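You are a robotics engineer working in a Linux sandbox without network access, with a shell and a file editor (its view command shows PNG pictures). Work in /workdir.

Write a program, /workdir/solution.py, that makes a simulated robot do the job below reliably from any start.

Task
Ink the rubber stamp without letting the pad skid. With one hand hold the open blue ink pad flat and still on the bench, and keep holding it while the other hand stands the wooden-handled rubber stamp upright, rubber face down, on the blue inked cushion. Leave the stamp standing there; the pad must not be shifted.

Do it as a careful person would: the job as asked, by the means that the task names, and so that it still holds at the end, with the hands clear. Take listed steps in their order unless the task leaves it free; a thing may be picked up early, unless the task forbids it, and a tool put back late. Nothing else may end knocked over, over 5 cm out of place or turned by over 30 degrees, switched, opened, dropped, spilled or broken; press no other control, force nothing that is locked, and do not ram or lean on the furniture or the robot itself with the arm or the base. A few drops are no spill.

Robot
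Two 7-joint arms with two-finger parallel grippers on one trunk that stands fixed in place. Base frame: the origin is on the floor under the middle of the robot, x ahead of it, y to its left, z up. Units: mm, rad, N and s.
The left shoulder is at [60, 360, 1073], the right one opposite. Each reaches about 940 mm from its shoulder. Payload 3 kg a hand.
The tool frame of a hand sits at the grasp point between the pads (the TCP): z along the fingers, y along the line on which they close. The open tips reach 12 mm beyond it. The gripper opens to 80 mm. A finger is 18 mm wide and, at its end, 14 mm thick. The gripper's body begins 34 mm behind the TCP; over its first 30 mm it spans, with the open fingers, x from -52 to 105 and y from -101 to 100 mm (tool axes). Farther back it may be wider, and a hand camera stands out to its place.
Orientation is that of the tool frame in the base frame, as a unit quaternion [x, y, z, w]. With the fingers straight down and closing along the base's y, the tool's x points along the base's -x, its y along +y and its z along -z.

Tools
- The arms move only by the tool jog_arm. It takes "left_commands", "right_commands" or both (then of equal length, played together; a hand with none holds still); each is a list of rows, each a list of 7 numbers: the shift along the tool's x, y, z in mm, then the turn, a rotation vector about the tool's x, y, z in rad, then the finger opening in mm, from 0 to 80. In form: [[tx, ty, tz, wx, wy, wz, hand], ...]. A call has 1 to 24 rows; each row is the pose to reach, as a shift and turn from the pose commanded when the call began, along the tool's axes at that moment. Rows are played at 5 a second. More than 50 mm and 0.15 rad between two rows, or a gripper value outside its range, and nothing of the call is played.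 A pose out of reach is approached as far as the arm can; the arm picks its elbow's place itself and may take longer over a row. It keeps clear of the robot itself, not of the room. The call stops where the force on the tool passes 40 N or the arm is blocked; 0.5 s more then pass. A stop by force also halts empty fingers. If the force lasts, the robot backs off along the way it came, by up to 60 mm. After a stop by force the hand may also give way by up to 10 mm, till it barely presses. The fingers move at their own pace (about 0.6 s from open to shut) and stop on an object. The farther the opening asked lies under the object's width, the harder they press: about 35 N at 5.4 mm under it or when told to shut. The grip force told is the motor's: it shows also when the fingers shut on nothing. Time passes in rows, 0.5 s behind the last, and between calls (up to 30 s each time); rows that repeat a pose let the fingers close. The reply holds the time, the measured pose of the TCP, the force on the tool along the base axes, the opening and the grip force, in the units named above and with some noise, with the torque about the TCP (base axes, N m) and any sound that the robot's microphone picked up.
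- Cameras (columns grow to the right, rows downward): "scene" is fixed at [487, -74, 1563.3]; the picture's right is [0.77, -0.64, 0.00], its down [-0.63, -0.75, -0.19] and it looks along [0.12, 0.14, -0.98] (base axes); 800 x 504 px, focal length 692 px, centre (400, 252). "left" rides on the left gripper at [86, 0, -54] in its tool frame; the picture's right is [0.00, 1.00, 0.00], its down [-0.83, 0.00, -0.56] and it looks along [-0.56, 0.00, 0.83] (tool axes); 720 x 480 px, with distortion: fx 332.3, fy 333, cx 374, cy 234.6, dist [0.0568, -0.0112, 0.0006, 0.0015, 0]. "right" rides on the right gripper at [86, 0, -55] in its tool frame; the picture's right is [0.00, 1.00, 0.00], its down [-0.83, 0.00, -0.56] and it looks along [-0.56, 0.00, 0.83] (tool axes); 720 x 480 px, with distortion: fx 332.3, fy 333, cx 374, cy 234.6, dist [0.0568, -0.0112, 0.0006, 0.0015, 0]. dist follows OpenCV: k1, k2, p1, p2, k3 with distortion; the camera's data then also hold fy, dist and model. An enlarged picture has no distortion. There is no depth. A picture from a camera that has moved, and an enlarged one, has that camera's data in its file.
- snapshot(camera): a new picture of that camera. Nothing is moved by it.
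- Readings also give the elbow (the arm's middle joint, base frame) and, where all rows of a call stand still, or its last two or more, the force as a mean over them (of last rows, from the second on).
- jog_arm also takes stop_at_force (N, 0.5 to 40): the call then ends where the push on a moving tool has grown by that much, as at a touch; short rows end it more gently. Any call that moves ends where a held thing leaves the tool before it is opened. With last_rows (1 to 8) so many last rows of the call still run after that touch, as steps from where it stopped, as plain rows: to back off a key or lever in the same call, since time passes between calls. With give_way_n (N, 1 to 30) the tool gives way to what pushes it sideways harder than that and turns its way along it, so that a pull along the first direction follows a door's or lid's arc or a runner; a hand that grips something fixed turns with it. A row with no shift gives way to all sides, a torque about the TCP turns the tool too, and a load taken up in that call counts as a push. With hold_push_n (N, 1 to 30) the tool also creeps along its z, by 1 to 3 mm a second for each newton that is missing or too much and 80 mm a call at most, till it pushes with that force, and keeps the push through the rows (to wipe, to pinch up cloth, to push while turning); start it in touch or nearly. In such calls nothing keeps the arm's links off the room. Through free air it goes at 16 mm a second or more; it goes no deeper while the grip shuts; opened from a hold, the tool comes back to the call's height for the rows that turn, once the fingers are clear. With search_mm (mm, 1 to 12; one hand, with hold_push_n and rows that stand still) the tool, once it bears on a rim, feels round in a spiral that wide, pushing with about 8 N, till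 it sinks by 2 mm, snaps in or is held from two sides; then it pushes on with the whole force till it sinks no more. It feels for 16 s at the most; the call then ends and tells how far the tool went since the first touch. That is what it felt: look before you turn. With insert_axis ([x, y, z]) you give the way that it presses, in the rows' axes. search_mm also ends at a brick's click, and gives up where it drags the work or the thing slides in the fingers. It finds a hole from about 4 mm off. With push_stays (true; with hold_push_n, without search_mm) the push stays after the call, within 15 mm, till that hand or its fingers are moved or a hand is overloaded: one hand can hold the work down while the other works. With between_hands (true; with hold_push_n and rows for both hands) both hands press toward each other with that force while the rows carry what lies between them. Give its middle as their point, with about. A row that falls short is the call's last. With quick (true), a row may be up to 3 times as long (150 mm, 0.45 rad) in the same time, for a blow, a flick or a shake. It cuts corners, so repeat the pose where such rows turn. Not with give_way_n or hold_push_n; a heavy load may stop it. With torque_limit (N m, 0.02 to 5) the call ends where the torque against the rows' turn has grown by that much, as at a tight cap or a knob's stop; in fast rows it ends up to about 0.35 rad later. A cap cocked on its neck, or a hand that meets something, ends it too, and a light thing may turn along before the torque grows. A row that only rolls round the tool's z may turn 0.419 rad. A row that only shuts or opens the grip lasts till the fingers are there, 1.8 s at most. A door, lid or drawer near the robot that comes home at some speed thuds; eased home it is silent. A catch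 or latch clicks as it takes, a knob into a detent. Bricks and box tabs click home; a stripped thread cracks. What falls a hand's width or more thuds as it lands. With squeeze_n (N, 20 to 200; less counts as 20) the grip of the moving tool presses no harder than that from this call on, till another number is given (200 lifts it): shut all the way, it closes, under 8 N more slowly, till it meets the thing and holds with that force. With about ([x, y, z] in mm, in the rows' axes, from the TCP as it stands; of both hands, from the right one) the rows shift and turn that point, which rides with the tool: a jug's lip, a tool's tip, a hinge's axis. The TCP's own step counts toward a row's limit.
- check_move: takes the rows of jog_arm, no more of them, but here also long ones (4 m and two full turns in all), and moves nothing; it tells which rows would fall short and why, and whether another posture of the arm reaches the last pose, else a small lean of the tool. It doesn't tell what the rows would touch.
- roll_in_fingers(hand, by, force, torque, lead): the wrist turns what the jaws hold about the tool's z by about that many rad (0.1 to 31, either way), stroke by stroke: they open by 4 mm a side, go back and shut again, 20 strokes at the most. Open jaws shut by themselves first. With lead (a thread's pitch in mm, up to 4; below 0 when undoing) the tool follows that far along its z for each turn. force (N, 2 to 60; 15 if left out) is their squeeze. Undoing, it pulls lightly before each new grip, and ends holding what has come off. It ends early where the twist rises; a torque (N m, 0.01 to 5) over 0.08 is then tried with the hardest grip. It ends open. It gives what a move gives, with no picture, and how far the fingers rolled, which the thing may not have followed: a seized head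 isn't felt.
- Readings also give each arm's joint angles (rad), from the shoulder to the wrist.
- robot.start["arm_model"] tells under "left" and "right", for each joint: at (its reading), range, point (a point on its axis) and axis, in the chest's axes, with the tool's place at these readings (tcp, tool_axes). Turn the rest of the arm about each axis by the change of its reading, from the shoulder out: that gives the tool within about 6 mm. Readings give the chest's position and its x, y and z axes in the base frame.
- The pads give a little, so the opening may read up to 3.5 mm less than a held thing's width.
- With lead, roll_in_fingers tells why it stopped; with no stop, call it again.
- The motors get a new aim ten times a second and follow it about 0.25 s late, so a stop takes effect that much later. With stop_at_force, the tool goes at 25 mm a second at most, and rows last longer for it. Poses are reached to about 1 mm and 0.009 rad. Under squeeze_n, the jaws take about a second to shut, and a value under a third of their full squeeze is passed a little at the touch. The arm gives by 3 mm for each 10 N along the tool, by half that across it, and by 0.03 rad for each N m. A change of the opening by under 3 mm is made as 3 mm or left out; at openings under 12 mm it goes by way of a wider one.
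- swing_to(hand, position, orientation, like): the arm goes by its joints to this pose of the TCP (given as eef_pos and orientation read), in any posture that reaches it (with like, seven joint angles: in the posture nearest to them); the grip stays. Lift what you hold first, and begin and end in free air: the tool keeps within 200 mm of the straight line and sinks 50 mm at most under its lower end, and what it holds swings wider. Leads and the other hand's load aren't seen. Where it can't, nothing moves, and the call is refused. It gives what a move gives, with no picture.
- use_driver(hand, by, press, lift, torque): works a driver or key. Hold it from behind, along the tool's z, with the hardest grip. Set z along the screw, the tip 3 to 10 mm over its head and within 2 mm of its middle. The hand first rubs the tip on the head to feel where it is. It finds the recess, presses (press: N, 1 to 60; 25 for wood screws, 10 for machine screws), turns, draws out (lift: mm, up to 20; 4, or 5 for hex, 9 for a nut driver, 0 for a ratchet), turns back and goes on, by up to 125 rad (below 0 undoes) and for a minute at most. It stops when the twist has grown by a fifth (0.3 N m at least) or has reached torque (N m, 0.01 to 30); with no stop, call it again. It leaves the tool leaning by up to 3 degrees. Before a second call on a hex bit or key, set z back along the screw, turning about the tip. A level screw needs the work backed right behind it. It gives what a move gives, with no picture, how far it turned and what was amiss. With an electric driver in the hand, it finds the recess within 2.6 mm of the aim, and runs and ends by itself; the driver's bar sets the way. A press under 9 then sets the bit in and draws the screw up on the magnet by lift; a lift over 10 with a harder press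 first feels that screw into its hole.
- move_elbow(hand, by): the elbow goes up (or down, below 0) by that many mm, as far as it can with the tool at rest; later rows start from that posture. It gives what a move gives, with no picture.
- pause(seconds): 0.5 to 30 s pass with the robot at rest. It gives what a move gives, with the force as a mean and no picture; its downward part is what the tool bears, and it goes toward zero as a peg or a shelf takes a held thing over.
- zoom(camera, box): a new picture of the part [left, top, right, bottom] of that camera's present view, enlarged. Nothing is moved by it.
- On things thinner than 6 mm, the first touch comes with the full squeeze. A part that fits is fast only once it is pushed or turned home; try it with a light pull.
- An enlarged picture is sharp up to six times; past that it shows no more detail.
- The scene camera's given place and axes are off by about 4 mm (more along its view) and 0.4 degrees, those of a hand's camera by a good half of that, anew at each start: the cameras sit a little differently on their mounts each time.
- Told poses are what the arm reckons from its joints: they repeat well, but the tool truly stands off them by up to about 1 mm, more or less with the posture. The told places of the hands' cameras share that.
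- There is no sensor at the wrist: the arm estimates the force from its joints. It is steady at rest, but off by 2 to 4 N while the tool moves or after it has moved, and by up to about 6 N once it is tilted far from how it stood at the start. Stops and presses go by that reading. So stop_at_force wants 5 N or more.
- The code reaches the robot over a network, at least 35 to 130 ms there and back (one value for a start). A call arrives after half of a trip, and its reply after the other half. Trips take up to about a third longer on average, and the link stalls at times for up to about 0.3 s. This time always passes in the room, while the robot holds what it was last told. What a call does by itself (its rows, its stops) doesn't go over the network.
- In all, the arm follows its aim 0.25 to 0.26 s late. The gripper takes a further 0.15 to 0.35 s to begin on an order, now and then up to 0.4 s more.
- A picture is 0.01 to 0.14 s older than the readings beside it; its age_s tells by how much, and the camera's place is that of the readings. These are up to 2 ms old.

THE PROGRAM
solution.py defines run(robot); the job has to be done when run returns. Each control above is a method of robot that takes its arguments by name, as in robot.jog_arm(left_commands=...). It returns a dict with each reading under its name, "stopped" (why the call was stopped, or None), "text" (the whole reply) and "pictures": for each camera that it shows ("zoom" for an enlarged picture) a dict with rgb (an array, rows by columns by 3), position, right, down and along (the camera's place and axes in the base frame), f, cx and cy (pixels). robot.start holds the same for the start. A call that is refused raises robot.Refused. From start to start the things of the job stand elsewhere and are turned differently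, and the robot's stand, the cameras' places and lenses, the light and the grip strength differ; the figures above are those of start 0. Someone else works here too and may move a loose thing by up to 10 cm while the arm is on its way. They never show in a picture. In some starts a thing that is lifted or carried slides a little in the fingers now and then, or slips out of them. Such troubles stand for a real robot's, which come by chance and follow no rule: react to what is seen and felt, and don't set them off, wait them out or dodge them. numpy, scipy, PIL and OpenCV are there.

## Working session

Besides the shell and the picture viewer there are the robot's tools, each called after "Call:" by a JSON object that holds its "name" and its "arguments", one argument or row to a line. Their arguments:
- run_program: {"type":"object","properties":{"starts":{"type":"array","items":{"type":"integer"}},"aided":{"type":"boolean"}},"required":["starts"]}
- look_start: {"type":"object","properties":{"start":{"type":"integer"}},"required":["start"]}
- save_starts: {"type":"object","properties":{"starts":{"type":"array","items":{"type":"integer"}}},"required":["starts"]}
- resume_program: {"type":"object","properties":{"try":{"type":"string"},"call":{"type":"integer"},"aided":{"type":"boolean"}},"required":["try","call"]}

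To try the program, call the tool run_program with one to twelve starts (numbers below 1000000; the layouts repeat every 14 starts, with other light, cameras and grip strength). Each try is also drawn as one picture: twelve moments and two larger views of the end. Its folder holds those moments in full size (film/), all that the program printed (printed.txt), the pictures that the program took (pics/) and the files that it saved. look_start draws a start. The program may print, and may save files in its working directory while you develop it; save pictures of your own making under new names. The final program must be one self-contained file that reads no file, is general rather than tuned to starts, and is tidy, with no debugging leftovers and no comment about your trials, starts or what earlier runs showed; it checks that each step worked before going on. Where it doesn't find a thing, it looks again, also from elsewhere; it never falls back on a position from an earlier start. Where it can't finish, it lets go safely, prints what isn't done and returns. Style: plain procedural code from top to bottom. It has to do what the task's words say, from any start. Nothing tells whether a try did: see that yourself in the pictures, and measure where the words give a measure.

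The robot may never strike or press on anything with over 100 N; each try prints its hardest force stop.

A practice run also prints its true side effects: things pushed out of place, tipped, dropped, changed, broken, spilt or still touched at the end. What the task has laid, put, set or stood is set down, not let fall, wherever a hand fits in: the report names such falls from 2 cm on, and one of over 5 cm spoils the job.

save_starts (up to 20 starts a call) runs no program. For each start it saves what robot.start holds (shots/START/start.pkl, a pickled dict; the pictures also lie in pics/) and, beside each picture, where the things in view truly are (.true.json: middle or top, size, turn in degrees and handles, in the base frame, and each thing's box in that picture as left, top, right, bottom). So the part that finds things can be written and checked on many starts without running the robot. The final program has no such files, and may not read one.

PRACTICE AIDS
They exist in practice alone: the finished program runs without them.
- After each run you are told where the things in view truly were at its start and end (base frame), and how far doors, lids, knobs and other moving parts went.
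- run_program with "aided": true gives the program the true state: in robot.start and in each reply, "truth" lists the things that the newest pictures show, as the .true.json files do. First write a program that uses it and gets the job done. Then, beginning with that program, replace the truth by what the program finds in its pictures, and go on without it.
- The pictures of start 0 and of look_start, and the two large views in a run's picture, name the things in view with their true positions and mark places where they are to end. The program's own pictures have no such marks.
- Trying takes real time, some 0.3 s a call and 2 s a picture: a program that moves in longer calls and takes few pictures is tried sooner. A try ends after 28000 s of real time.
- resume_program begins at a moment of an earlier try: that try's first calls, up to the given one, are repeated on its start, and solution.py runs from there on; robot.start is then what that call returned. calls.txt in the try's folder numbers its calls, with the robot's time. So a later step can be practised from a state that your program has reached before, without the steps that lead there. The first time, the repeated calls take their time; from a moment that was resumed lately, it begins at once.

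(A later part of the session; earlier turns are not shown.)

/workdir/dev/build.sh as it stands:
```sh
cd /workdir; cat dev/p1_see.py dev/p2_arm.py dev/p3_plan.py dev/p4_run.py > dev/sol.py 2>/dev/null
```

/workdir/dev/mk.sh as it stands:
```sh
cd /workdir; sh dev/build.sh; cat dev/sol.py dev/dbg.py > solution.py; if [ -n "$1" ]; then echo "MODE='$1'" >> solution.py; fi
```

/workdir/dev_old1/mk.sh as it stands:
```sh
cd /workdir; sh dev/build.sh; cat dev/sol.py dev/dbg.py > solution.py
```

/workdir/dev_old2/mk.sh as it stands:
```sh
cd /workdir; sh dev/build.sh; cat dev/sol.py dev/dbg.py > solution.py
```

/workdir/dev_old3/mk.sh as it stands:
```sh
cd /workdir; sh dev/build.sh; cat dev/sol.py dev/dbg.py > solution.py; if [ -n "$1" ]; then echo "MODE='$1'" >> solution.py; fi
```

```bash
cd /workdir; cut -c1-230 runs/017_start45/log.txt | sed -n 1,140p
```

```text
    fit01  blue [ 675.  -129.1  712.9] yaw 116 tilt 0.0 c 0.95 moved [-0.1 -0.   1.3] sight 0.99 err [-1.   4.9 -7.1] yaw 0.3
    fit02  blue [ 679.5 -135.1  717.8] yaw 116 tilt 0.0 c 0.94 moved [-0.1 -0.1  0.1] sight 0.71 err [ 3.5 -1.1 -2.2] yaw 0.4
[1] check: every row is in reach
STATE pad [ 675. -129.  715.] -64 stamp [682.  47. 715.] tilt 0 carrier None
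PLAN right cost 62 pick [18. 30.  0.] set [86. 30.  0.] hold [-94.  24.   0.] [-37.  88.  18.] goal [ 0.  0. 14.] aside [  60. -104.    0.] bench 715.3
[2] 19.2 l n12 [429.6 450.5 1049.3] F[-0.2 0.0 -0.3] w80.1 g0.1 q[-0.0 -0.5 -0.2 2.6 -0.1 1.0 -0.2]    
[3] 22.5 r n14 [659.1 40.1 833.0] F[-0.1 0.1 -1.6] w80.1 g0.0 q[0.6 0.7 -0.1 1.8 -0.7 0.1 0.9]    
    fit03 right wood [681.2  45.4 719.5] yaw 50 tilt 0.0 c 0.96 moved [-0.9 -1.4  4.1] err [ 3.2 -0.6 -0.5] yaw 1 true tilt 0
[5] 25.6 r n6 [679.6 44.5 779.2] F[-0.1 1.1 -0.5] w80.1 g0.1 q[0.6 0.9 -0.1 1.7 -0.7 0.1 0.9] {'stop_at_force': 9}   
    fit04 right wood [680.   46.  718.9] yaw 49 tilt 0.0 c 0.78 moved [-1.2  0.6 -0.6] err [ 2.   0.  -1.1] yaw 0 true tilt 0
[7] 26.7 r n1 [678.7 45.8 779.6] F[0.2 -0.5 -1.3] w80.1 g0.0 q[0.6 0.9 -0.1 1.7 -0.7 0.1 0.9] {'stop_at_force': 9}   
[8] 28.4 r n3 [678.8 45.6 779.5] F[0.3 -0.4 -1.4] w30.0 g40.0 q[0.6 0.9 -0.1 1.7 -0.7 0.1 0.9]    
[9] 29.8 r n4 [678.8 45.6 812.0] F[0.8 -1.2 -2.9] w30.0 g40.1 q[0.6 0.8 -0.0 1.7 -0.7 0.1 0.8]    
[10] 35.0 r n20 [701.5 -63.6 786.4] F[0.2 0.6 1.9] w30.0 g40.4 q[-0.3 1.2 0.8 1.4 -0.1 0.9 0.2]    
[11] 36.9 r n3 [700.7 -63.2 786.4] F[0.1 0.8 1.4] w80.1 g0.1 q[-0.3 1.2 0.8 1.4 -0.1 0.9 0.1]    
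Setback: test drop
[12] 38.7 r n6 [701.3 -63.5 911.7] F[0.0 1.7 0.5] w80.1 g0.1 q[-0.3 1.0 0.9 1.5 -0.0 1.1 0.2]    
[13] 42.0 r n14 [431.9 -451.2 1050.2] F[-0.3 -0.4 -0.7] w80.1 g0.3 q[-1.1 -0.7 0.8 2.6 0.5 1.1 -0.7]    
[14] 44.1 r n0 [429.8 -450.1 1050.0] F[-0.6 -0.5 0.6] w80.1 g0.1 q[-0.2 -0.5 0.0 2.6 0.0 1.0 -0.2] {'hand': 'right'}   
    fit05 scene blue [ 674.2 -129.3  719. ] yaw 116 tilt 0.0 c 0.95 moved [-0.1  0.2  0.1] sight 0.99 err [-2.8  5.7 -1. ] yaw 0.4
    fit06 right blue [ 679.6 -135.7  719.1] yaw 116 tilt 0.0 c 0.93 moved [-0.1 -0.3  0.2] sight 0.63 err [ 2.6 -0.7 -0.9] yaw 0.4
[18] check: every row is in reach
STATE pad [ 674. -129.  719.] -64 stamp [657. -54. 749.] tilt 90 carrier None
PLAN right cost 137 pick [-38. -40.  20.] set [41. 50. 20.] hold [-94.  24.   0.] [-37.  74.  18.] goal [ 0.  0. 14.] aside [  60. -104.    0.] bench 718.9
[19] 64.4 r n18 [715.3 -118.9 800.8] F[-0.6 1.0 2.1] w80.1 g0.0 q[-0.0 1.0 0.3 1.4 0.6 1.1 0.6]    
    fit07 right wood [664.8 -42.4 734.6] yaw 48 tilt 83.1 c 0.92 moved [  8.1  11.2 -14.3] err [-1.3 -1.2  1.3] yaw -1 true tilt 85
[21] 67.7 r n7 [710.8 -92.4 760.2] F[1.0 1.2 1.8] w51.8 g0.0 q[0.1 1.0 0.3 1.4 0.6 0.9 0.6] {'stop_at_force': 9} stopped in row 6 (right hand): the force on the tool changed by as much as   
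Setback: the right hand didn't get where it should (stopped in row 6 (right hand): the force on the tool changed by as much as was asked; the commanded pose now lies on the row's line, as far along as the tool got)
[22] 69.4 r n6 [710.2 -93.8 884.2] F[-0.5 1.3 1.2] w52.1 g0.0 q[0.0 0.8 0.3 1.5 0.6 1.0 0.7]    
[23] 73.0 r n15 [430.8 -450.3 1049.3] F[0.6 0.4 -0.3] w80.1 g0.1 q[-0.2 -0.5 -0.0 2.6 -0.0 1.0 -0.2]    
    fit08 scene blue [ 674.1 -126.6  718.9] yaw 116 tilt 0.0 c 0.95 moved [-0.   0.2 -0. ] sight 0.99 err [-2.9  5.4 -1.1] yaw -0.0
    fit09 right blue [ 679.5 -133.   718.5] yaw 116 tilt 0.0 c 0.93 moved [ 0.3  0.4 -0.4] sight 0.63 err [ 2.5 -1.  -1.5] yaw 0.1
[27] check: every row is in reach
STATE pad [ 674. -127.  719.] -64 stamp [655. -56. 749.] tilt 90 carrier None
PLAN right cost 115 pick [-21. -38.  19.] set [56. 50. -0.] hold [-94.  24.   0.] [-37.  88.  18.] goal [ 0.  0. 14.] aside [  60. -104.    0.] bench 718.9
[28] 88.8 r n17 [723.1 -114.2 798.0] F[-1.6 2.4 2.3] w80.1 g0.0 q[0.1 1.1 0.2 1.0 0.4 1.4 0.5]    
    fit10 right wood [665.9 -41.8 733.4] yaw 49 tilt 79.8 c 0.93 moved [ 11.4  14.5 -15.5] err [-1.2 -2.   2.3] yaw -1 true tilt 85
[30] 92.4 r n7 [713.2 -88.2 759.1] F[-1.3 1.0 3.2] w51.8 g0.1 q[0.1 1.0 0.2 1.3 0.5 1.0 0.5] {'stop_at_force': 9} stopped in row 7 (right hand): the force on the tool changed by as much as   
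Setback: the right hand didn't get where it should (stopped in row 7 (right hand): the force on the tool changed by as much as was asked; the commanded pose now lies on the row's line, as far along as the tool got)
[31] 94.2 r n6 [713.2 -89.2 882.0] F[-0.8 0.7 0.9] w52.1 g0.1 q[0.1 0.8 0.2 1.4 0.5 1.1 0.6]    
[32] 97.5 r n14 [432.3 -451.6 1051.3] F[-0.4 -0.3 -0.4] w80.1 g0.2 q[-0.2 -0.5 -0.1 2.6 -0.0 1.0 -0.2]    
    fit11 scene blue [ 673.1 -122.4  719.5] yaw 116 tilt 0.0 c 0.95 moved [0.  0.  0.6] sight 0.99 err [-1.9  5.6 -0.5] yaw -0.5
    fit12 right blue [ 678.4 -128.6  718.7] yaw 116 tilt 0.0 c 0.93 moved [ 0.3  0.1 -0.2] sight 0.63 err [ 3.4 -0.6 -1.3] yaw -0.3
[36] check: every row is in reach
[37] check: every row is in reach
STATE pad [ 673. -122.  719.] -64 stamp [654. -53. 749.] tilt 90 carrier None
PLAN restand right cost 123 pick [148.  22.   0.] set [135. -68.   0.] at [660.  30. 719.]
[38] 126.7 r n24 [693.7 -100.0 882.2] F[-2.0 0.1 0.6] w80.1 g0.0 q[0.2 0.8 0.2 1.4 0.2 1.2 -2.3]    
[39] 128.0 r n3 [718.2 -93.8 808.8] F[-1.4 -0.5 1.1] w80.1 g0.0 q[0.2 1.0 0.2 1.2 0.2 1.2 -2.3]    
    fit13 right wood [669.2 -40.8 734.9] yaw 52 tilt 79.5 c 0.80 moved [ 15.   12.7 -14. ] err [ 4.1 -1.9  4. ] yaw 1 true tilt 85
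[41] 131.6 r n8 [714.3 -77.2 751.6] F[-1.8 -1.9 7.7] w52.1 g0.8 q[0.3 1.0 0.1 1.4 0.2 0.8 -2.3] {'stop_at_force': 9}   
    fit14 right wood [669.1 -43.6 738. ] yaw 54 tilt 83.6 c 0.89 moved [-0.1 -2.8  3. ] err [ 5.3 -4.6  4.3] yaw 2 true tilt 85
[43] 133.2 r n3 [714.8 -76.2 751.1] F[-0.6 0.7 3.5] w52.1 g0.1 q[0.3 1.0 0.1 1.3 0.2 0.9 -2.3] {'stop_at_force': 9} stopped in row 3 (right hand): the force on the tool changed by as much as   
[44] 134.8 r n3 [713.3 -76.7 750.9] F[-1.3 -1.9 5.3] w29.1 g39.7 q[0.3 1.0 0.1 1.3 0.2 0.9 -2.3]    
[45] 136.3 r n5 [713.6 -76.5 796.7] F[-0.9 0.3 -0.8] w29.1 g39.6 q[0.3 0.9 0.1 1.4 0.2 0.9 -2.3]    
[46] 140.3 r n17 [654.6 35.3 808.2] F[1.3 -0.9 -1.8] w29.1 g39.8 q[1.4 1.2 -0.8 1.4 -0.6 1.0 -1.0]    
    fit15 right wood [660.9  31.6 749.3] yaw 47 tilt 1.6 c 0.98 moved [ 1.7  0.6 -2.5] err [-5.1  1.   9.3] yaw 6 true tilt 10
[48] 141.2 r n1 [655.5 33.1 810.9] F[1.0 -0.1 -3.1] w29.1 g39.6 q[1.4 1.2 -0.8 1.4 -0.5 1.0 -1.0]    
    fit16 right wood [661.6  29.2 751.1] yaw 40 tilt 0.8 c 0.99 moved [ 1.3 -0.5 -0.7] err [-4.   0.2  8.1] yaw 1 true tilt 9
[50] 143.9 r n14 [655.4 32.4 792.3] F[2.8 -1.0 -1.2] w29.1 g40.0 q[1.3 1.3 -0.8 1.4 -0.5 1.0 -1.0] {'stop_at_force': 5} stopped in row 8 (right hand): the force on the tool changed by as much as   
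[51] 145.1 r n14 [655.3 32.7 792.3] F[2.8 -0.3 -1.4] w29.1 g40.1 q[1.3 1.3 -0.8 1.4 -0.5 1.0 -1.0] {'stop_at_force': 5} stopped in row 3 (right hand): the force on the tool changed by as much as   
[52] 146.6 r n3 [655.3 32.6 792.2] F[2.9 -0.4 -2.3] w56.0 g0.0 q[1.3 1.3 -0.8 1.4 -0.5 1.0 -1.0]    
[53] 148.3 r n6 [655.5 32.0 916.7] F[1.5 -0.3 -1.9] w56.0 g0.1 q[1.4 1.0 -0.8 1.5 -0.6 1.0 -1.1]    
[54] 153.7 r n24 [475.5 -352.3 1024.7] F[-1.2 0.9 -0.2] w80.1 g0.0 q[1.2 -0.5 -1.1 2.4 -0.5 1.3 -0.0]    
[55] 155.4 r n6 [430.4 -450.8 1050.5] F[0.2 0.2 0.2] w80.1 g0.1 q[0.8 -0.8 -0.9 2.6 -0.6 1.2 0.3]    
[56] 157.8 r n0 [429.4 -449.8 1049.9] F[-0.6 0.2 0.4] w80.1 g0.1 q[-0.2 -0.5 0.0 2.6 -0.0 1.0 -0.2] {'hand': 'right'}   
    fit17 scene blue [ 677.8 -119.3  718.8] yaw 120 tilt 0.0 c 0.95 moved [ 0.1 -0.  -0.1] sight 0.99 err [-2.2  5.7 -1.2] yaw 0.4
    fit18 right blue [ 683.2 -125.4  719.1] yaw 121 tilt 0.0 c 0.93 moved [-0.2 -0.2  0.2] sight 0.62 err [ 3.2 -0.4 -0.9] yaw 0.6
[60] check: every row is in reach
STATE pad [ 678. -119.  719.] -60 stamp [663.  36. 719.] tilt 0 carrier None
PLAN right cost 63 pick [-9. 20.  0.] set [75. 20.  0.] hold [-105.   24.    0.] [-36.  89.  18.] goal [ 0.  0. 14.] aside [104. -60.   0.] bench 718.9
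[61] 177.8 r n18 [650.9 37.8 841.2] F[1.4 0.8 -0.9] w80.1 g0.1 q[0.4 0.7 0.2 1.7 -0.8 0.6 1.3]    
    fit19 right wood [668.9  28.1 719.3] yaw 38 tilt 0.0 c 0.95 moved [ 5.4 -7.9  0.4] err [ 2.9 -1.9 -0.7] yaw 2 true tilt 0
[63] 181.3 r n7 [668.1 27.8 780.2] F[-0.5 -0.3 -0.4] w80.1 g0.1 q[0.4 0.9 0.2 1.6 -0.8 0.5 1.3] {'stop_at_force': 9}   
    fit20 right wood [669.7  28.  718.5] yaw 37 tilt 0.0 c 0.93 moved [ 0.8 -0.1 -0.9] err [ 3.7 -2.  -1.5] yaw 1 true tilt 0
[65] 182.4 r n1 [668.7 28.2 778.5] F[-0.5 -0.1 -0.5] w80.1 g0.1 q[0.4 0.9 0.2 1.6 -0.8 0.5 1.3] {'stop_at_force': 9}   
[66] 184.1 r n3 [668.7 28.2 778.7] F[-0.5 -0.2 -0.2] w29.7 g39.8 q[0.4 0.9 0.2 1.6 -0.8 0.5 1.3]    
[67] 185.5 r n4 [668.2 28.1 811.4] F[0.5 -1.2 -2.4] w29.7 g39.8 q[0.4 0.8 0.2 1.6 -0.8 0.6 1.3]    
[68] 188.6 r n13 [781.3 -180.5 812.5] F[-0.6 0.7 -0.5] w29.7 g40.1 q[-0.5 1.2 0.9 1.4 -0.7 0.8 -0.9]    
[69] 192.9 l n19 [737.0 -42.8 862.2] F[0.8 -0.2 -0.7] w80.1 g0.0 q[0.3 1.0 0.2 1.1 0.3 1.0 -1.5]    
    fit21 left blue [ 682.2 -123.5  718.8] yaw -59 tilt 0.0 c 0.94 moved [ 4.4 -4.2  0.4] sight 0.60 err [ 2.2  1.5 -1.2] yaw 1.1
[71] 194.8 l n3 [739.3 -46.2 780.8] F[-0.3 -1.6 -1.3] w80.1 g0.0 q[0.3 1.2 0.2 1.0 0.2 0.9 -1.6]    
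    fit22 left blue [ 682.3 -125.   717.5] yaw -57 tilt 0.0 c 0.60 moved [ 0.1 -1.4 -1. ] sight 0.31 err [ 2.3  0.  -2.5] yaw 2.7
    fit23 right blue [ 680.6 -119.5  717.3] yaw -60 tilt 0.0 c 0.97 moved [-1.5  4.  -1.2] sight 0.52 err [ 0.6  5.5 -2.7] yaw 0.3
[74] 197.7 l n3 [739.3 -46.1 780.9] F[-0.4 -1.6 -1.3] w0.0 g28.3 q[0.3 1.2 0.2 1.0 0.2 0.9 -1.6]    
[75] 198.6 l n2 [739.2 -43.8 758.0] F[0.9 -0.9 -0.1] w0.0 g28.6 q[0.3 1.2 0.2 1.0 0.2 0.9 -1.6]    
[76] 201.1 l n14 [739.6 -43.7 738.9] F[-0.4 -0.8 0.1] w0.0 g27.8 q[0.3 1.3 0.2 0.9 0.2 0.9 -1.6] {'stop_at_force': 5} stopped in row 10 (left hand): the force on the tool changed by as much as   
[77] 203.3 l n8 [741.0 -43.9 738.6] F[-0.6 0.4 7.7] w0.0 g28.0 q[0.3 1.3 0.2 0.9 0.2 0.9 -1.6] {'hold_push_n': 8, 'push_stays': True}   
    fit24 right wood [ 782.2 -179.7  753.1] yaw 121 tilt 0.8 c 0.92 moved [ 1.  -0.7  0.7] err [ 1.3  2.8 -0.9] yaw 2 true tilt 0
    fit25 right blue [ 681.7 -118.5  716.7] yaw -60 tilt 0.0 c 0.97 moved [ 1.1  1.  -1.7] sight 0.51 err [ 0.7  6.5 -3.3] yaw -0.9
[80] 206.4 r n9 [681.1 -118.2 810.6] F[0.6 0.3 -1.7] w29.7 g40.1 q[-0.5 1.0 0.9 1.8 -0.7 0.5 -0.6]   | other F[1.4, -0.9, 7.6] press 8 
    fit26 right wood [ 681.8 -119.9  752.4] yaw 123 tilt 1.0 c 0.94 moved [-0.3 -1.9  1.3] err [0.5 0.5 0.4] yaw 4 true tilt 0
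    fit27 right blue [ 681.8 -121.4  718.7] yaw -60 tilt 0.0 c 0.89 moved [ 0.1 -2.9  0.2] sight 0.58 err [-0.2  3.6 -1.3] yaw -1.3
[83] 208.0 r n2 [681.2 -120.3 809.5] F[-0.1 -0.1 -0.8] w29.7 g40.0 q[-0.5 1.0 0.8 1.8 -0.7 0.5 -0.6]   | other F[1.5, -0.8, 7.3] press 8 
[84] 210.6 r n14 [680.9 -120.5 792.4] F[-0.4 0.0 0.1] w29.7 g39.9 q[-0.5 1.0 0.8 1.8 -0.8 0.5 -0.6] {'stop_at_force': 5} stopped in row 10 (right hand): the force on the tool changed by as much as | other F[1.3, -0.5, 7.3] press 8
[85] 212.2 r n3 [680.9 -120.5 792.4] F[-0.3 0.2 -0.2] w55.7 g0.2 q[-0.5 1.0 0.8 1.8 -0.8 0.5 -0.6]   | other F[3.0, -1.3, 6.4] press 8 
[86] 215.2 r n12 [777.8 -193.3 902.9] F[-0.8 0.2 0.7] w55.7 g0.0 q[-0.5 1.0 1.0 1.5 -0.6 0.9 -0.9]   | other F[0.2, 0.2, 8.9] press 8 
[87] 218.7 r n14 [429.2 -450.8 1047.6] F[0.8 0.5 0.1] w79.8 g0.1 q[-2.5 0.7 2.3 2.6 -0.6 1.2 0.2]   | other F[0.6, 0.2, 8.9] press 8 
[88] 223.7 r n0 [429.8 -450.1 1049.7] F[-0.1 -0.4 -0.4] w79.8 g0.1 q[-0.2 -0.5 0.0 2.6 0.0 1.0 -0.2] {'hand': 'right'}  | other F[-1.2, 1.1, 8.0] press 8 
[89] 225.5 l n6 [740.0 -43.2 858.1] F[1.7 -2.1 -0.7] w0.0 g27.7 q[0.3 1.0 0.3 1.1 0.2 1.0 -1.5]    
[90] 229.8 l n19 [430.9 450.9 1050.0] F[-0.7 -2.6 -0.4] w80.1 g0.0 q[-0.1 -0.5 -0.2 2.6 -0.1 1.0 -0.2]    
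    fit28 scene blue [ 678.8 -118.7  718.3] yaw -59 tilt 0.0 c 0.88 moved [-3.   2.7 -0.1] sight 0.75 err [-2.2  5.3 -1.7] yaw 0.1
    fit29 scene wood [ 678.  -116.9  732.3] yaw 119 tilt 0.0 c 0.95 moved [-0.8  1.8  0. ] err [-2.   6.1 -1.7] yaw -0 true tilt 0
Done: the stamp stands on the cushion.
```

View /workdir/runs/017_start45/film.png

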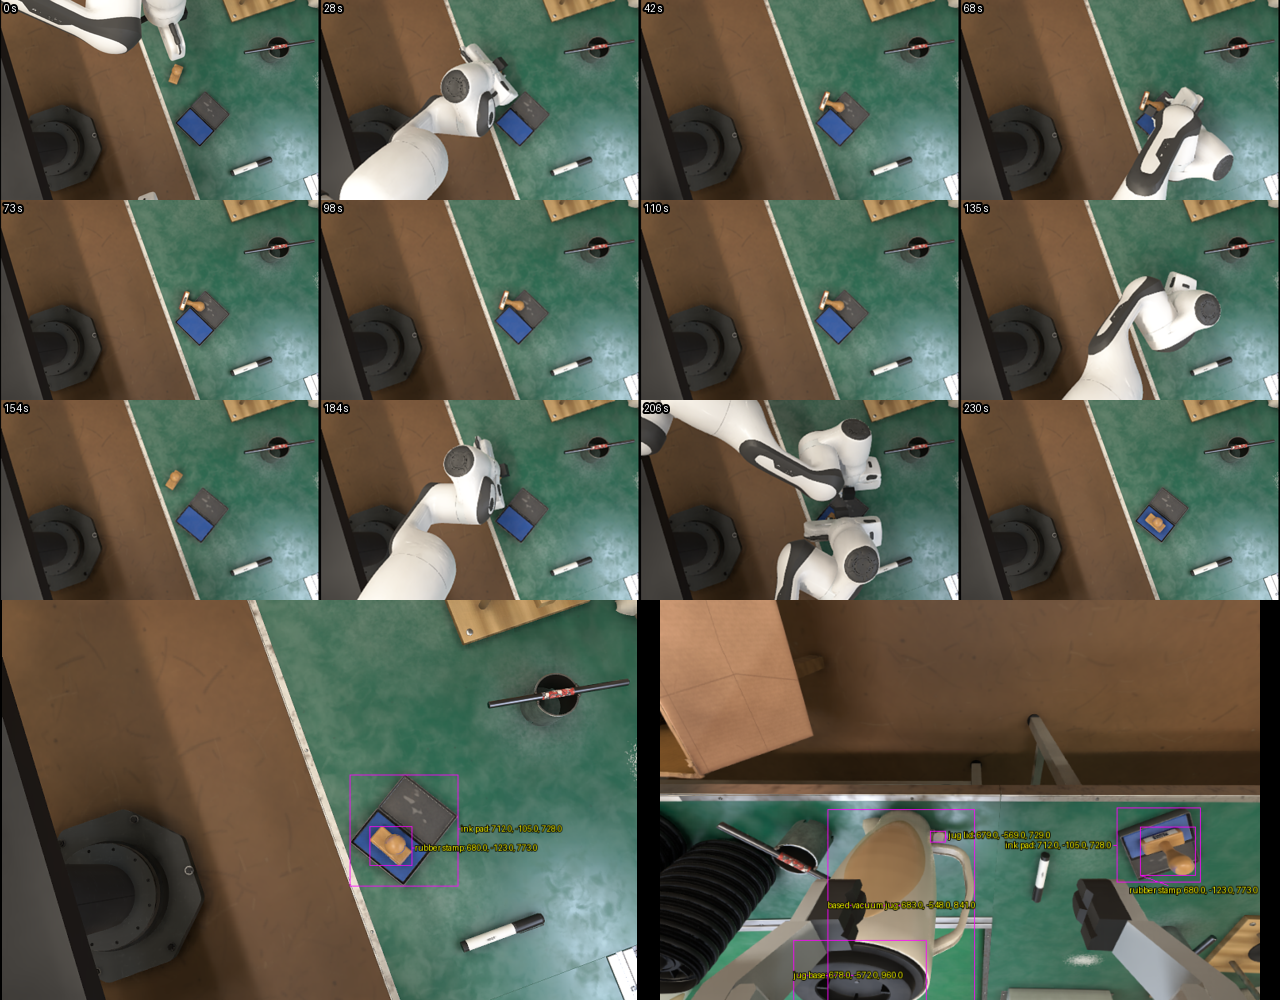

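```bash
cd /workdir; sh dev/mk.sh over; tail -1 solution.py
```

```text
MODE='over'
```

Call:
{"name": "run_program", "arguments": {
  "starts": [58,59,60,61],
  "aided": true
}}

```text
start 58: the program ran to its end; ended at 144 s after 69 calls; force stops 0; side effects: none; picture: runs/018_start58/film.png
truly, at the start (base frame, mm): ink pad middle [790.0, -49.0, 728.0], turned -89.0 degrees; rubber stamp middle [706.0, 73.0, 759.0], turned -74.0 degrees; ink pad top [754.0, -50.0, 734.0], turned -89.0 degrees; marker pen middle [800.0, -310.0, 729.0], turned 0.0 degrees; based vacuum jug middle [683.0, -548.0, 841.0], turned 78.0 degrees
truly, at the end (base frame, mm): ink pad middle [791.0, -49.0, 728.0], turned -90.0 degrees; rubber stamp middle [755.0, -42.0, 773.0], turned -89.0 degrees; ink pad top [755.0, -50.0, 734.0], turned -90.0 degrees; jug base middle [678.0, -572.0, 960.0], turned 78.0 degrees; based vacuum jug middle [683.0, -548.0, 841.0], turned 78.0 degrees; jug lid middle [679.0, -569.0, 729.0], turned to 0.0 degrees (shut 0.0, open 70.0)
truly, parts that move: jug lid turns from 0 (shut) to 70 (open) degrees: 0 at the start, 0 to 0 on the way, 0 at the end
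Setback: test drop
Done: the stamp stands on the cushion.

start 59: the program ran to its end; ended at 182 s after 85 calls; force stops 0; side effects: none; picture: runs/018_start59/film.png
truly, at the start (base frame, mm): ink pad middle [709.0, -118.0, 728.0], turned -64.0 degrees; rubber stamp middle [678.0, 46.0, 759.0], turned -130.0 degrees; ink pad top [676.0, -134.0, 734.0], turned -64.0 degrees; jug base middle [678.0, -572.0, 960.0], turned 78.0 degrees; based vacuum jug middle [683.0, -548.0, 841.0], turned 78.0 degrees; jug lid middle [679.0, -569.0, 729.0], turned to 0.0 degrees (shut 0.0, open 70.0); marker pen middle [800.0, -310.0, 729.0], turned 0.0 degrees; socket wrench middle [688.0, -738.0, 756.0], turned -136.0 degrees
truly, at the end (base frame, mm): ink pad middle [711.0, -119.0, 728.0], turned -64.0 degrees; rubber stamp middle [678.0, -136.0, 773.0], turned -63.0 degrees; ink pad top [679.0, -135.0, 734.0], turned -64.0 degrees; jug base middle [678.0, -572.0, 960.0], turned 78.0 degrees; based vacuum jug middle [683.0, -548.0, 841.0], turned 78.0 degrees; jug lid middle [679.0, -569.0, 729.0], turned to 0.0 degrees (shut 0.0, open 70.0)
truly, parts that move: jug lid turns from 0 (shut) to 70 (open) degrees: 0 at the start, 0 to 0 on the way, 0 at the end
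Setback: the stamp isn't between the fingers
Setback: test drop
Done: the stamp stands on the cushion.

start 60: the program ran to its end; ended at 144 s after 69 calls; force stops 0; side effects: none; picture: runs/018_start60/film.png
truly, at the start (base frame, mm): ink pad middle [710.0, -72.0, 728.0], turned -23.0 degrees; rubber stamp middle [647.0, 147.0, 759.0], turned 170.0 degrees; ink pad top [696.0, -105.0, 734.0], turned -23.0 degrees; jug base middle [628.0, -522.0, 960.0], turned 78.0 degrees; based vacuum jug middle [633.0, -498.0, 841.0], turned 78.0 degrees; marker pen middle [750.0, -260.0, 729.0], turned 0.0 degrees; jug lid middle [629.0, -519.0, 729.0], turned to 0.0 degrees (shut 0.0, open 70.0)
truly, at the end (base frame, mm): ink pad middle [711.0, -73.0, 728.0], turned -23.0 degrees; rubber stamp middle [698.0, -106.0, 773.0], turned 157.0 degrees; ink pad top [697.0, -106.0, 734.0], turned -23.0 degrees; jug base middle [628.0, -522.0, 960.0], turned 78.0 degrees; based vacuum jug middle [633.0, -498.0, 841.0], turned 78.0 degrees; jug lid middle [629.0, -519.0, 729.0], turned to 0.0 degrees (shut 0.0, open 70.0); socket wrench middle [638.0, -688.0, 756.0], turned -136.0 degrees
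truly, parts that move: jug lid turns from 0 (shut) to 70 (open) degrees: 0 at the start, 0 to 0 on the way, 0 at the end
Setback: test drop
Done: the stamp stands on the cushion.

start 61: the program ran to its end; ended at 130 s after 68 calls; force stops 0; side effects: none; picture: runs/018_start61/film.png
truly, at the start (base frame, mm): ink pad middle [770.0, -71.0, 728.0], turned 114.0 degrees; rubber stamp middle [760.0, 218.0, 759.0], turned 158.0 degrees; ink pad top [803.0, -57.0, 734.0], turned 114.0 degrees; marker pen middle [800.0, -310.0, 729.0], turned 0.0 degrees; based vacuum jug middle [683.0, -548.0, 841.0], turned 78.0 degrees; jug lid middle [679.0, -569.0, 729.0], turned to 0.0 degrees (shut 0.0, open 70.0)
truly, at the end (base frame, mm): ink pad middle [771.0, -71.0, 728.0], turned 113.0 degrees; rubber stamp middle [801.0, -51.0, 773.0], turned 112.0 degrees; ink pad top [804.0, -57.0, 734.0], turned 113.0 degrees; jug base middle [678.0, -572.0, 960.0], turned 78.0 degrees; based vacuum jug middle [683.0, -548.0, 841.0], turned 78.0 degrees; jug lid middle [679.0, -569.0, 729.0], turned to 0.0 degrees (shut 0.0, open 70.0)
truly, parts that move: jug lid turns from 0 (shut) to 70 (open) degrees: 0 at the start, 0 to 0 on the way, 0 at the end
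Setback: test drop
Done: the stamp stands on the cushion.
```

```bash
cd /workdir; sh dev/mk.sh; tail -1 solution.py
```

```text
    return _low(job,hand,level)
```

Call:
{"name": "run_program", "arguments": {
  "starts": [62,63,64,65,66,67,68,69,70,71,72,73],
  "aided": true
}}

```text
start 62: the program ran to its end; ended at 157 s after 65 calls; force stops 0; side effects: none; picture: runs/019_start62/film.png
truly, at the start (base frame, mm): ink pad middle [680.0, -55.0, 728.0], turned 85.0 degrees; rubber stamp middle [832.0, 172.0, 759.0], turned 108.0 degrees; ink pad top [716.0, -58.0, 734.0], turned 85.0 degrees; jug base middle [678.0, -472.0, 960.0], turned 78.0 degrees; based vacuum jug middle [683.0, -448.0, 841.0], turned 78.0 degrees; marker pen middle [800.0, -210.0, 729.0], turned 0.0 degrees; jug lid middle [679.0, -469.0, 729.0], turned to 0.0 degrees (shut 0.0, open 70.0)
truly, at the end (base frame, mm): ink pad middle [713.0, -97.0, 728.0], turned 82.0 degrees; rubber stamp middle [749.0, -93.0, 773.0], turned -97.0 degrees; ink pad top [749.0, -102.0, 734.0], turned 82.0 degrees; jug base middle [678.0, -472.0, 960.0], turned 78.0 degrees; based vacuum jug middle [683.0, -448.0, 841.0], turned 78.0 degrees; jug lid middle [679.0, -469.0, 729.0], turned to 0.0 degrees (shut 0.0, open 70.0); socket wrench middle [688.0, -638.0, 756.0], turned -136.0 degrees
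truly, parts that move: jug lid turns from 0 (shut) to 70 (open) degrees: 0 at the start, 0 to 0 on the way, 0 at the end
Setback: the pad isn't where it was
Setback: the stamp isn't between the fingers
Done: the stamp stands on the cushion.

start 63: the program ran to its end; ended at 137 s after 60 calls; force stops 0; side effects: none; picture: runs/019_start63/film.png
truly, at the start (base frame, mm): ink pad middle [735.0, 54.0, 728.0], turned -137.0 degrees; rubber stamp middle [665.0, 294.0, 759.0], turned -148.0 degrees; ink pad top [710.0, 80.0, 734.0], turned -137.0 degrees; marker pen middle [800.0, -260.0, 729.0], turned 0.0 degrees; based vacuum jug middle [683.0, -498.0, 841.0], turned 78.0 degrees
truly, at the end (base frame, mm): ink pad middle [689.0, 10.0, 728.0], turned -140.0 degrees; rubber stamp middle [666.0, 36.0, 773.0], turned -139.0 degrees; ink pad top [666.0, 37.0, 734.0], turned -140.0 degrees; jug base middle [678.0, -522.0, 960.0], turned 78.0 degrees; based vacuum jug middle [683.0, -498.0, 841.0], turned 78.0 degrees; jug lid middle [679.0, -519.0, 729.0], turned to 0.0 degrees (shut 0.0, open 70.0)
truly, parts that move: jug lid turns from 0 (shut) to 70 (open) degrees: 0 at the start, 0 to 0 on the way, 0 at the end
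Setback: the stamp isn't between the fingers
Setback: the pad isn't where it was
Done: the stamp stands on the cushion.

start 64: the program ran to its end; ended at 87 s after 34 calls; force stops 0; side effects: none; picture: runs/019_start64/film.png
truly, at the start (base frame, mm): ink pad middle [837.0, -14.0, 728.0], turned 21.0 degrees; rubber stamp middle [748.0, 164.0, 759.0], turned 130.0 degrees; ink pad top [850.0, -48.0, 734.0], turned 21.0 degrees; marker pen middle [850.0, -260.0, 729.0], turned 0.0 degrees; based vacuum jug middle [733.0, -498.0, 841.0], turned 78.0 degrees; jug lid middle [729.0, -519.0, 729.0], turned to 0.0 degrees (shut 0.0, open 70.0)
truly, at the end (base frame, mm): ink pad middle [838.0, -14.0, 728.0], turned 21.0 degrees; rubber stamp middle [842.0, -52.0, 773.0], turned -160.0 degrees; ink pad top [851.0, -48.0, 734.0], turned 21.0 degrees; jug base middle [728.0, -522.0, 960.0], turned 78.0 degrees; based vacuum jug middle [733.0, -498.0, 841.0], turned 78.0 degrees; jug lid middle [729.0, -519.0, 729.0], turned to 0.0 degrees (shut 0.0, open 70.0)
truly, parts that move: jug lid turns from 0 (shut) to 70 (open) degrees: 0 at the start, 0 to 0 on the way, 0 at the end
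Done: the stamp stands on the cushion.

start 65: the program ran to its end; ended at 104 s after 57 calls; force stops 0; side effects: none; picture: runs/019_start65/film.png
truly, at the start (base frame, mm): ink pad middle [729.0, -18.0, 728.0], turned 107.0 degrees; rubber stamp middle [681.0, 209.0, 759.0], turned 120.0 degrees; ink pad top [764.0, -7.0, 734.0], turned 107.0 degrees; marker pen middle [800.0, -260.0, 729.0], turned 0.0 degrees; based vacuum jug middle [683.0, -498.0, 841.0], turned 78.0 degrees
truly, at the end (base frame, mm): ink pad middle [721.0, 78.0, 728.0], turned 114.0 degrees; rubber stamp middle [755.0, 92.0, 773.0], turned 117.0 degrees; ink pad top [754.0, 92.0, 734.0], turned 114.0 degrees; jug base middle [678.0, -522.0, 960.0], turned 78.0 degrees; based vacuum jug middle [683.0, -498.0, 841.0], turned 78.0 degrees; jug lid middle [679.0, -519.0, 729.0], turned to 0.0 degrees (shut 0.0, open 70.0)
truly, parts that move: jug lid turns from 0 (shut) to 70 (open) degrees: 0 at the start, 0 to 0 on the way, 0 at the end
Setback: the pad isn't where it was
Done: the stamp stands on the cushion.

start 66: the program ran to its end; ended at 83 s after 33 calls; force stops 0; side effects: none; picture: runs/019_start66/film.png
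truly, at the start (base frame, mm): ink pad middle [731.0, 178.0, 728.0], turned -93.0 degrees; rubber stamp middle [596.0, 242.0, 759.0], turned -70.0 degrees; ink pad top [695.0, 180.0, 734.0], turned -93.0 degrees; marker pen middle [750.0, -210.0, 729.0], turned 0.0 degrees
truly, at the end (base frame, mm): ink pad middle [731.0, 177.0, 728.0], turned -93.0 degrees; rubber stamp middle [692.0, 169.0, 773.0], turned -94.0 degrees; ink pad top [695.0, 179.0, 734.0], turned -93.0 degrees; jug base middle [628.0, -472.0, 960.0], turned 78.0 degrees; based vacuum jug middle [633.0, -448.0, 841.0], turned 78.0 degrees; jug lid middle [629.0, -469.0, 729.0], turned to 0.0 degrees (shut 0.0, open 70.0); socket wrench middle [638.0, -638.0, 756.0], turned -136.0 degrees
truly, parts that move: jug lid turns from 0 (shut) to 70 (open) degrees: 0 at the start, 0 to 0 on the way, 0 at the end
Done: the stamp stands on the cushion.

start 67: the program ran to its end; ended at 163 s after 76 calls; force stops 0; side effects: none; picture: runs/019_start67/film.png
truly, at the start (base frame, mm): ink pad middle [646.0, -117.0, 728.0], turned 104.0 degrees; rubber stamp middle [739.0, 348.0, 759.0], turned -138.0 degrees; ink pad top [681.0, -108.0, 734.0], turned 104.0 degrees; marker pen middle [750.0, -260.0, 729.0], turned 0.0 degrees; based vacuum jug middle [633.0, -498.0, 841.0], turned 78.0 degrees; jug lid middle [629.0, -519.0, 729.0], turned to 0.0 degrees (shut 0.0, open 70.0)
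truly, at the end (base frame, mm): ink pad middle [740.0, -100.0, 728.0], turned 111.0 degrees; rubber stamp middle [771.0, -84.0, 773.0], turned 108.0 degrees; ink pad top [773.0, -88.0, 734.0], turned 111.0 degrees; jug base middle [628.0, -522.0, 960.0], turned 78.0 degrees; based vacuum jug middle [633.0, -498.0, 841.0], turned 78.0 degrees; jug lid middle [629.0, -519.0, 729.0], turned to 0.0 degrees (shut 0.0, open 70.0); socket wrench middle [638.0, -688.0, 756.0], turned -136.0 degrees
truly, parts that move: jug lid turns from 0 (shut) to 70 (open) degrees: 0 at the start, 0 to 0 on the way, 0 at the end
Setback: the pad isn't where it was
Done: the stamp stands on the cushion.

start 68: the program ran to its end; ended at 86 s after 34 calls; force stops 0; side effects: none; picture: runs/019_start68/film.png
truly, at the start (base frame, mm): ink pad middle [792.0, -76.0, 728.0], turned 86.0 degrees; rubber stamp middle [619.0, 197.0, 759.0], turned 3.0 degrees; ink pad top [828.0, -78.0, 734.0], turned 86.0 degrees; marker pen middle [750.0, -260.0, 729.0], turned 0.0 degrees; based vacuum jug middle [633.0, -498.0, 841.0], turned 78.0 degrees; jug lid middle [629.0, -519.0, 729.0], turned to 0.0 degrees (shut 0.0, open 70.0)
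truly, at the end (base frame, mm): ink pad middle [793.0, -76.0, 728.0], turned 87.0 degrees; rubber stamp middle [829.0, -91.0, 773.0], turned 86.0 degrees; ink pad top [829.0, -79.0, 734.0], turned 87.0 degrees; jug base middle [628.0, -522.0, 960.0], turned 78.0 degrees; based vacuum jug middle [633.0, -498.0, 841.0], turned 78.0 degrees; jug lid middle [629.0, -519.0, 729.0], turned to 0.0 degrees (shut 0.0, open 70.0); socket wrench middle [638.0, -688.0, 756.0], turned -136.0 degrees
truly, parts that move: jug lid turns from 0 (shut) to 70 (open) degrees: 0 at the start, 0 to 0 on the way, 0 at the end
Done: the stamp stands on the cushion.

start 69: the program ran to its end; ended at 83 s after 33 calls; force stops 0; side effects: none; picture: runs/019_start69/film.png
truly, at the start (base frame, mm): ink pad middle [714.0, -38.0, 728.0], turned 34.0 degrees; rubber stamp middle [725.0, 104.0, 759.0], turned 11.0 degrees; ink pad top [735.0, -68.0, 734.0], turned 34.0 degrees; based vacuum jug middle [733.0, -498.0, 841.0], turned 78.0 degrees; marker pen middle [850.0, -260.0, 729.0], turned 0.0 degrees; jug lid middle [729.0, -519.0, 729.0], turned to 0.0 degrees (shut 0.0, open 70.0)
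truly, at the end (base frame, mm): ink pad middle [715.0, -39.0, 728.0], turned 34.0 degrees; rubber stamp middle [735.0, -68.0, 773.0], turned 35.0 degrees; ink pad top [736.0, -68.0, 734.0], turned 34.0 degrees; jug base middle [728.0, -522.0, 960.0], turned 78.0 degrees; based vacuum jug middle [733.0, -498.0, 841.0], turned 78.0 degrees; jug lid middle [729.0, -519.0, 729.0], turned to 0.0 degrees (shut 0.0, open 70.0)
truly, parts that move: jug lid turns from 0 (shut) to 70 (open) degrees: 0 at the start, 0 to 0 on the way, 0 at the end
Done: the stamp stands on the cushion.

start 70: the program ran to its end; ended at 77 s after 34 calls; force stops 0; side effects: none; picture: runs/019_start70/film.png
truly, at the start (base frame, mm): ink pad middle [605.0, 35.0, 728.0], turned 11.0 degrees; rubber stamp middle [762.0, 11.0, 759.0], turned 49.0 degrees; ink pad top [612.0, -1.0, 734.0], turned 11.0 degrees; marker pen middle [750.0, -260.0, 729.0], turned 0.0 degrees; based vacuum jug middle [633.0, -498.0, 841.0], turned 78.0 degrees; jug lid middle [629.0, -519.0, 729.0], turned to 0.0 degrees (shut 0.0, open 70.0); socket wrench middle [950.0, 60.0, 756.0], turned -10.0 degrees; baseless vacuum jug middle [942.0, 592.0, 841.0], turned 30.0 degrees
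truly, at the end (base frame, mm): ink pad middle [605.0, 35.0, 728.0], turned 12.0 degrees; rubber stamp middle [610.0, 0.0, 773.0], turned -169.0 degrees; ink pad top [612.0, -1.0, 734.0], turned 12.0 degrees; jug base middle [628.0, -522.0, 960.0], turned 78.0 degrees; based vacuum jug middle [633.0, -498.0, 841.0], turned 78.0 degrees; jug lid middle [629.0, -519.0, 729.0], turned to 0.0 degrees (shut 0.0, open 70.0); socket wrench middle [638.0, -688.0, 756.0], turned -136.0 degrees
truly, parts that move: jug lid turns from 0 (shut) to 70 (open) degrees: 0 at the start, 0 to 0 on the way, 0 at the end
Done: the stamp stands on the cushion.

start 71: the program ran to its end; ended at 80 s after 35 calls; force stops 0; side effects: none; picture: runs/019_start71/film.png
truly, at the start (base frame, mm): ink pad middle [715.0, 26.0, 728.0], turned 88.0 degrees; rubber stamp middle [726.0, 158.0, 759.0], turned 64.0 degrees; ink pad top [751.0, 25.0, 734.0], turned 88.0 degrees; based vacuum jug middle [733.0, -498.0, 841.0], turned 78.0 degrees; marker pen middle [850.0, -260.0, 729.0], turned 0.0 degrees; jug lid middle [729.0, -519.0, 729.0], turned to 0.0 degrees (shut 0.0, open 70.0)
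truly, at the end (base frame, mm): ink pad middle [715.0, 26.0, 728.0], turned 88.0 degrees; rubber stamp middle [753.0, 25.0, 773.0], turned 85.0 degrees; ink pad top [751.0, 25.0, 734.0], turned 88.0 degrees; jug base middle [728.0, -522.0, 960.0], turned 78.0 degrees; based vacuum jug middle [733.0, -498.0, 841.0], turned 78.0 degrees; jug lid middle [729.0, -519.0, 729.0], turned to 0.0 degrees (shut 0.0, open 70.0)
truly, parts that move: jug lid turns from 0 (shut) to 70 (open) degrees: 0 at the start, 0 to 0 on the way, 0 at the end
Done: the stamp stands on the cushion.

start 72: the program ran to its end; ended at 78 s after 36 calls; force stops 0; side effects: none; picture: runs/019_start72/film.png
truly, at the start (base frame, mm): ink pad middle [790.0, -49.0, 728.0], turned -89.0 degrees; rubber stamp middle [706.0, 73.0, 759.0], turned -74.0 degrees; ink pad top [754.0, -50.0, 734.0], turned -89.0 degrees; marker pen middle [800.0, -310.0, 729.0], turned 0.0 degrees; based vacuum jug middle [683.0, -548.0, 841.0], turned 78.0 degrees
truly, at the end (base frame, mm): ink pad middle [790.0, -49.0, 728.0], turned -90.0 degrees; rubber stamp middle [755.0, -40.0, 773.0], turned -88.0 degrees; ink pad top [754.0, -50.0, 734.0], turned -90.0 degrees; jug base middle [678.0, -572.0, 960.0], turned 78.0 degrees; based vacuum jug middle [683.0, -548.0, 841.0], turned 78.0 degrees; jug lid middle [679.0, -569.0, 729.0], turned to 0.0 degrees (shut 0.0, open 70.0)
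truly, parts that move: jug lid turns from 0 (shut) to 70 (open) degrees: 0 at the start, 0 to 0 on the way, 0 at the end
Done: the stamp stands on the cushion.

start 73: the program ran to its end; ended at 87 s after 34 calls; force stops 0; side effects: none; picture: runs/019_start73/film.png
truly, at the start (base frame, mm): ink pad middle [709.0, -118.0, 728.0], turned -64.0 degrees; rubber stamp middle [678.0, 46.0, 759.0], turned -131.0 degrees; ink pad top [676.0, -134.0, 734.0], turned -64.0 degrees; jug base middle [678.0, -572.0, 960.0], turned 78.0 degrees; based vacuum jug middle [683.0, -548.0, 841.0], turned 78.0 degrees; marker pen middle [800.0, -310.0, 729.0], turned 0.0 degrees; jug lid middle [679.0, -569.0, 729.0], turned to 0.0 degrees (shut 0.0, open 70.0)
truly, at the end (base frame, mm): ink pad middle [711.0, -119.0, 728.0], turned -64.0 degrees; rubber stamp middle [677.0, -136.0, 773.0], turned -64.0 degrees; ink pad top [678.0, -135.0, 734.0], turned -64.0 degrees; jug base middle [678.0, -572.0, 960.0], turned 78.0 degrees; based vacuum jug middle [683.0, -548.0, 841.0], turned 78.0 degrees; jug lid middle [679.0, -569.0, 729.0], turned to 0.0 degrees (shut 0.0, open 70.0)
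truly, parts that move: jug lid turns from 0 (shut) to 70 (open) degrees: 0 at the start, 0 to 0 on the way, 0 at the end
Done: the stamp stands on the cushion.
```

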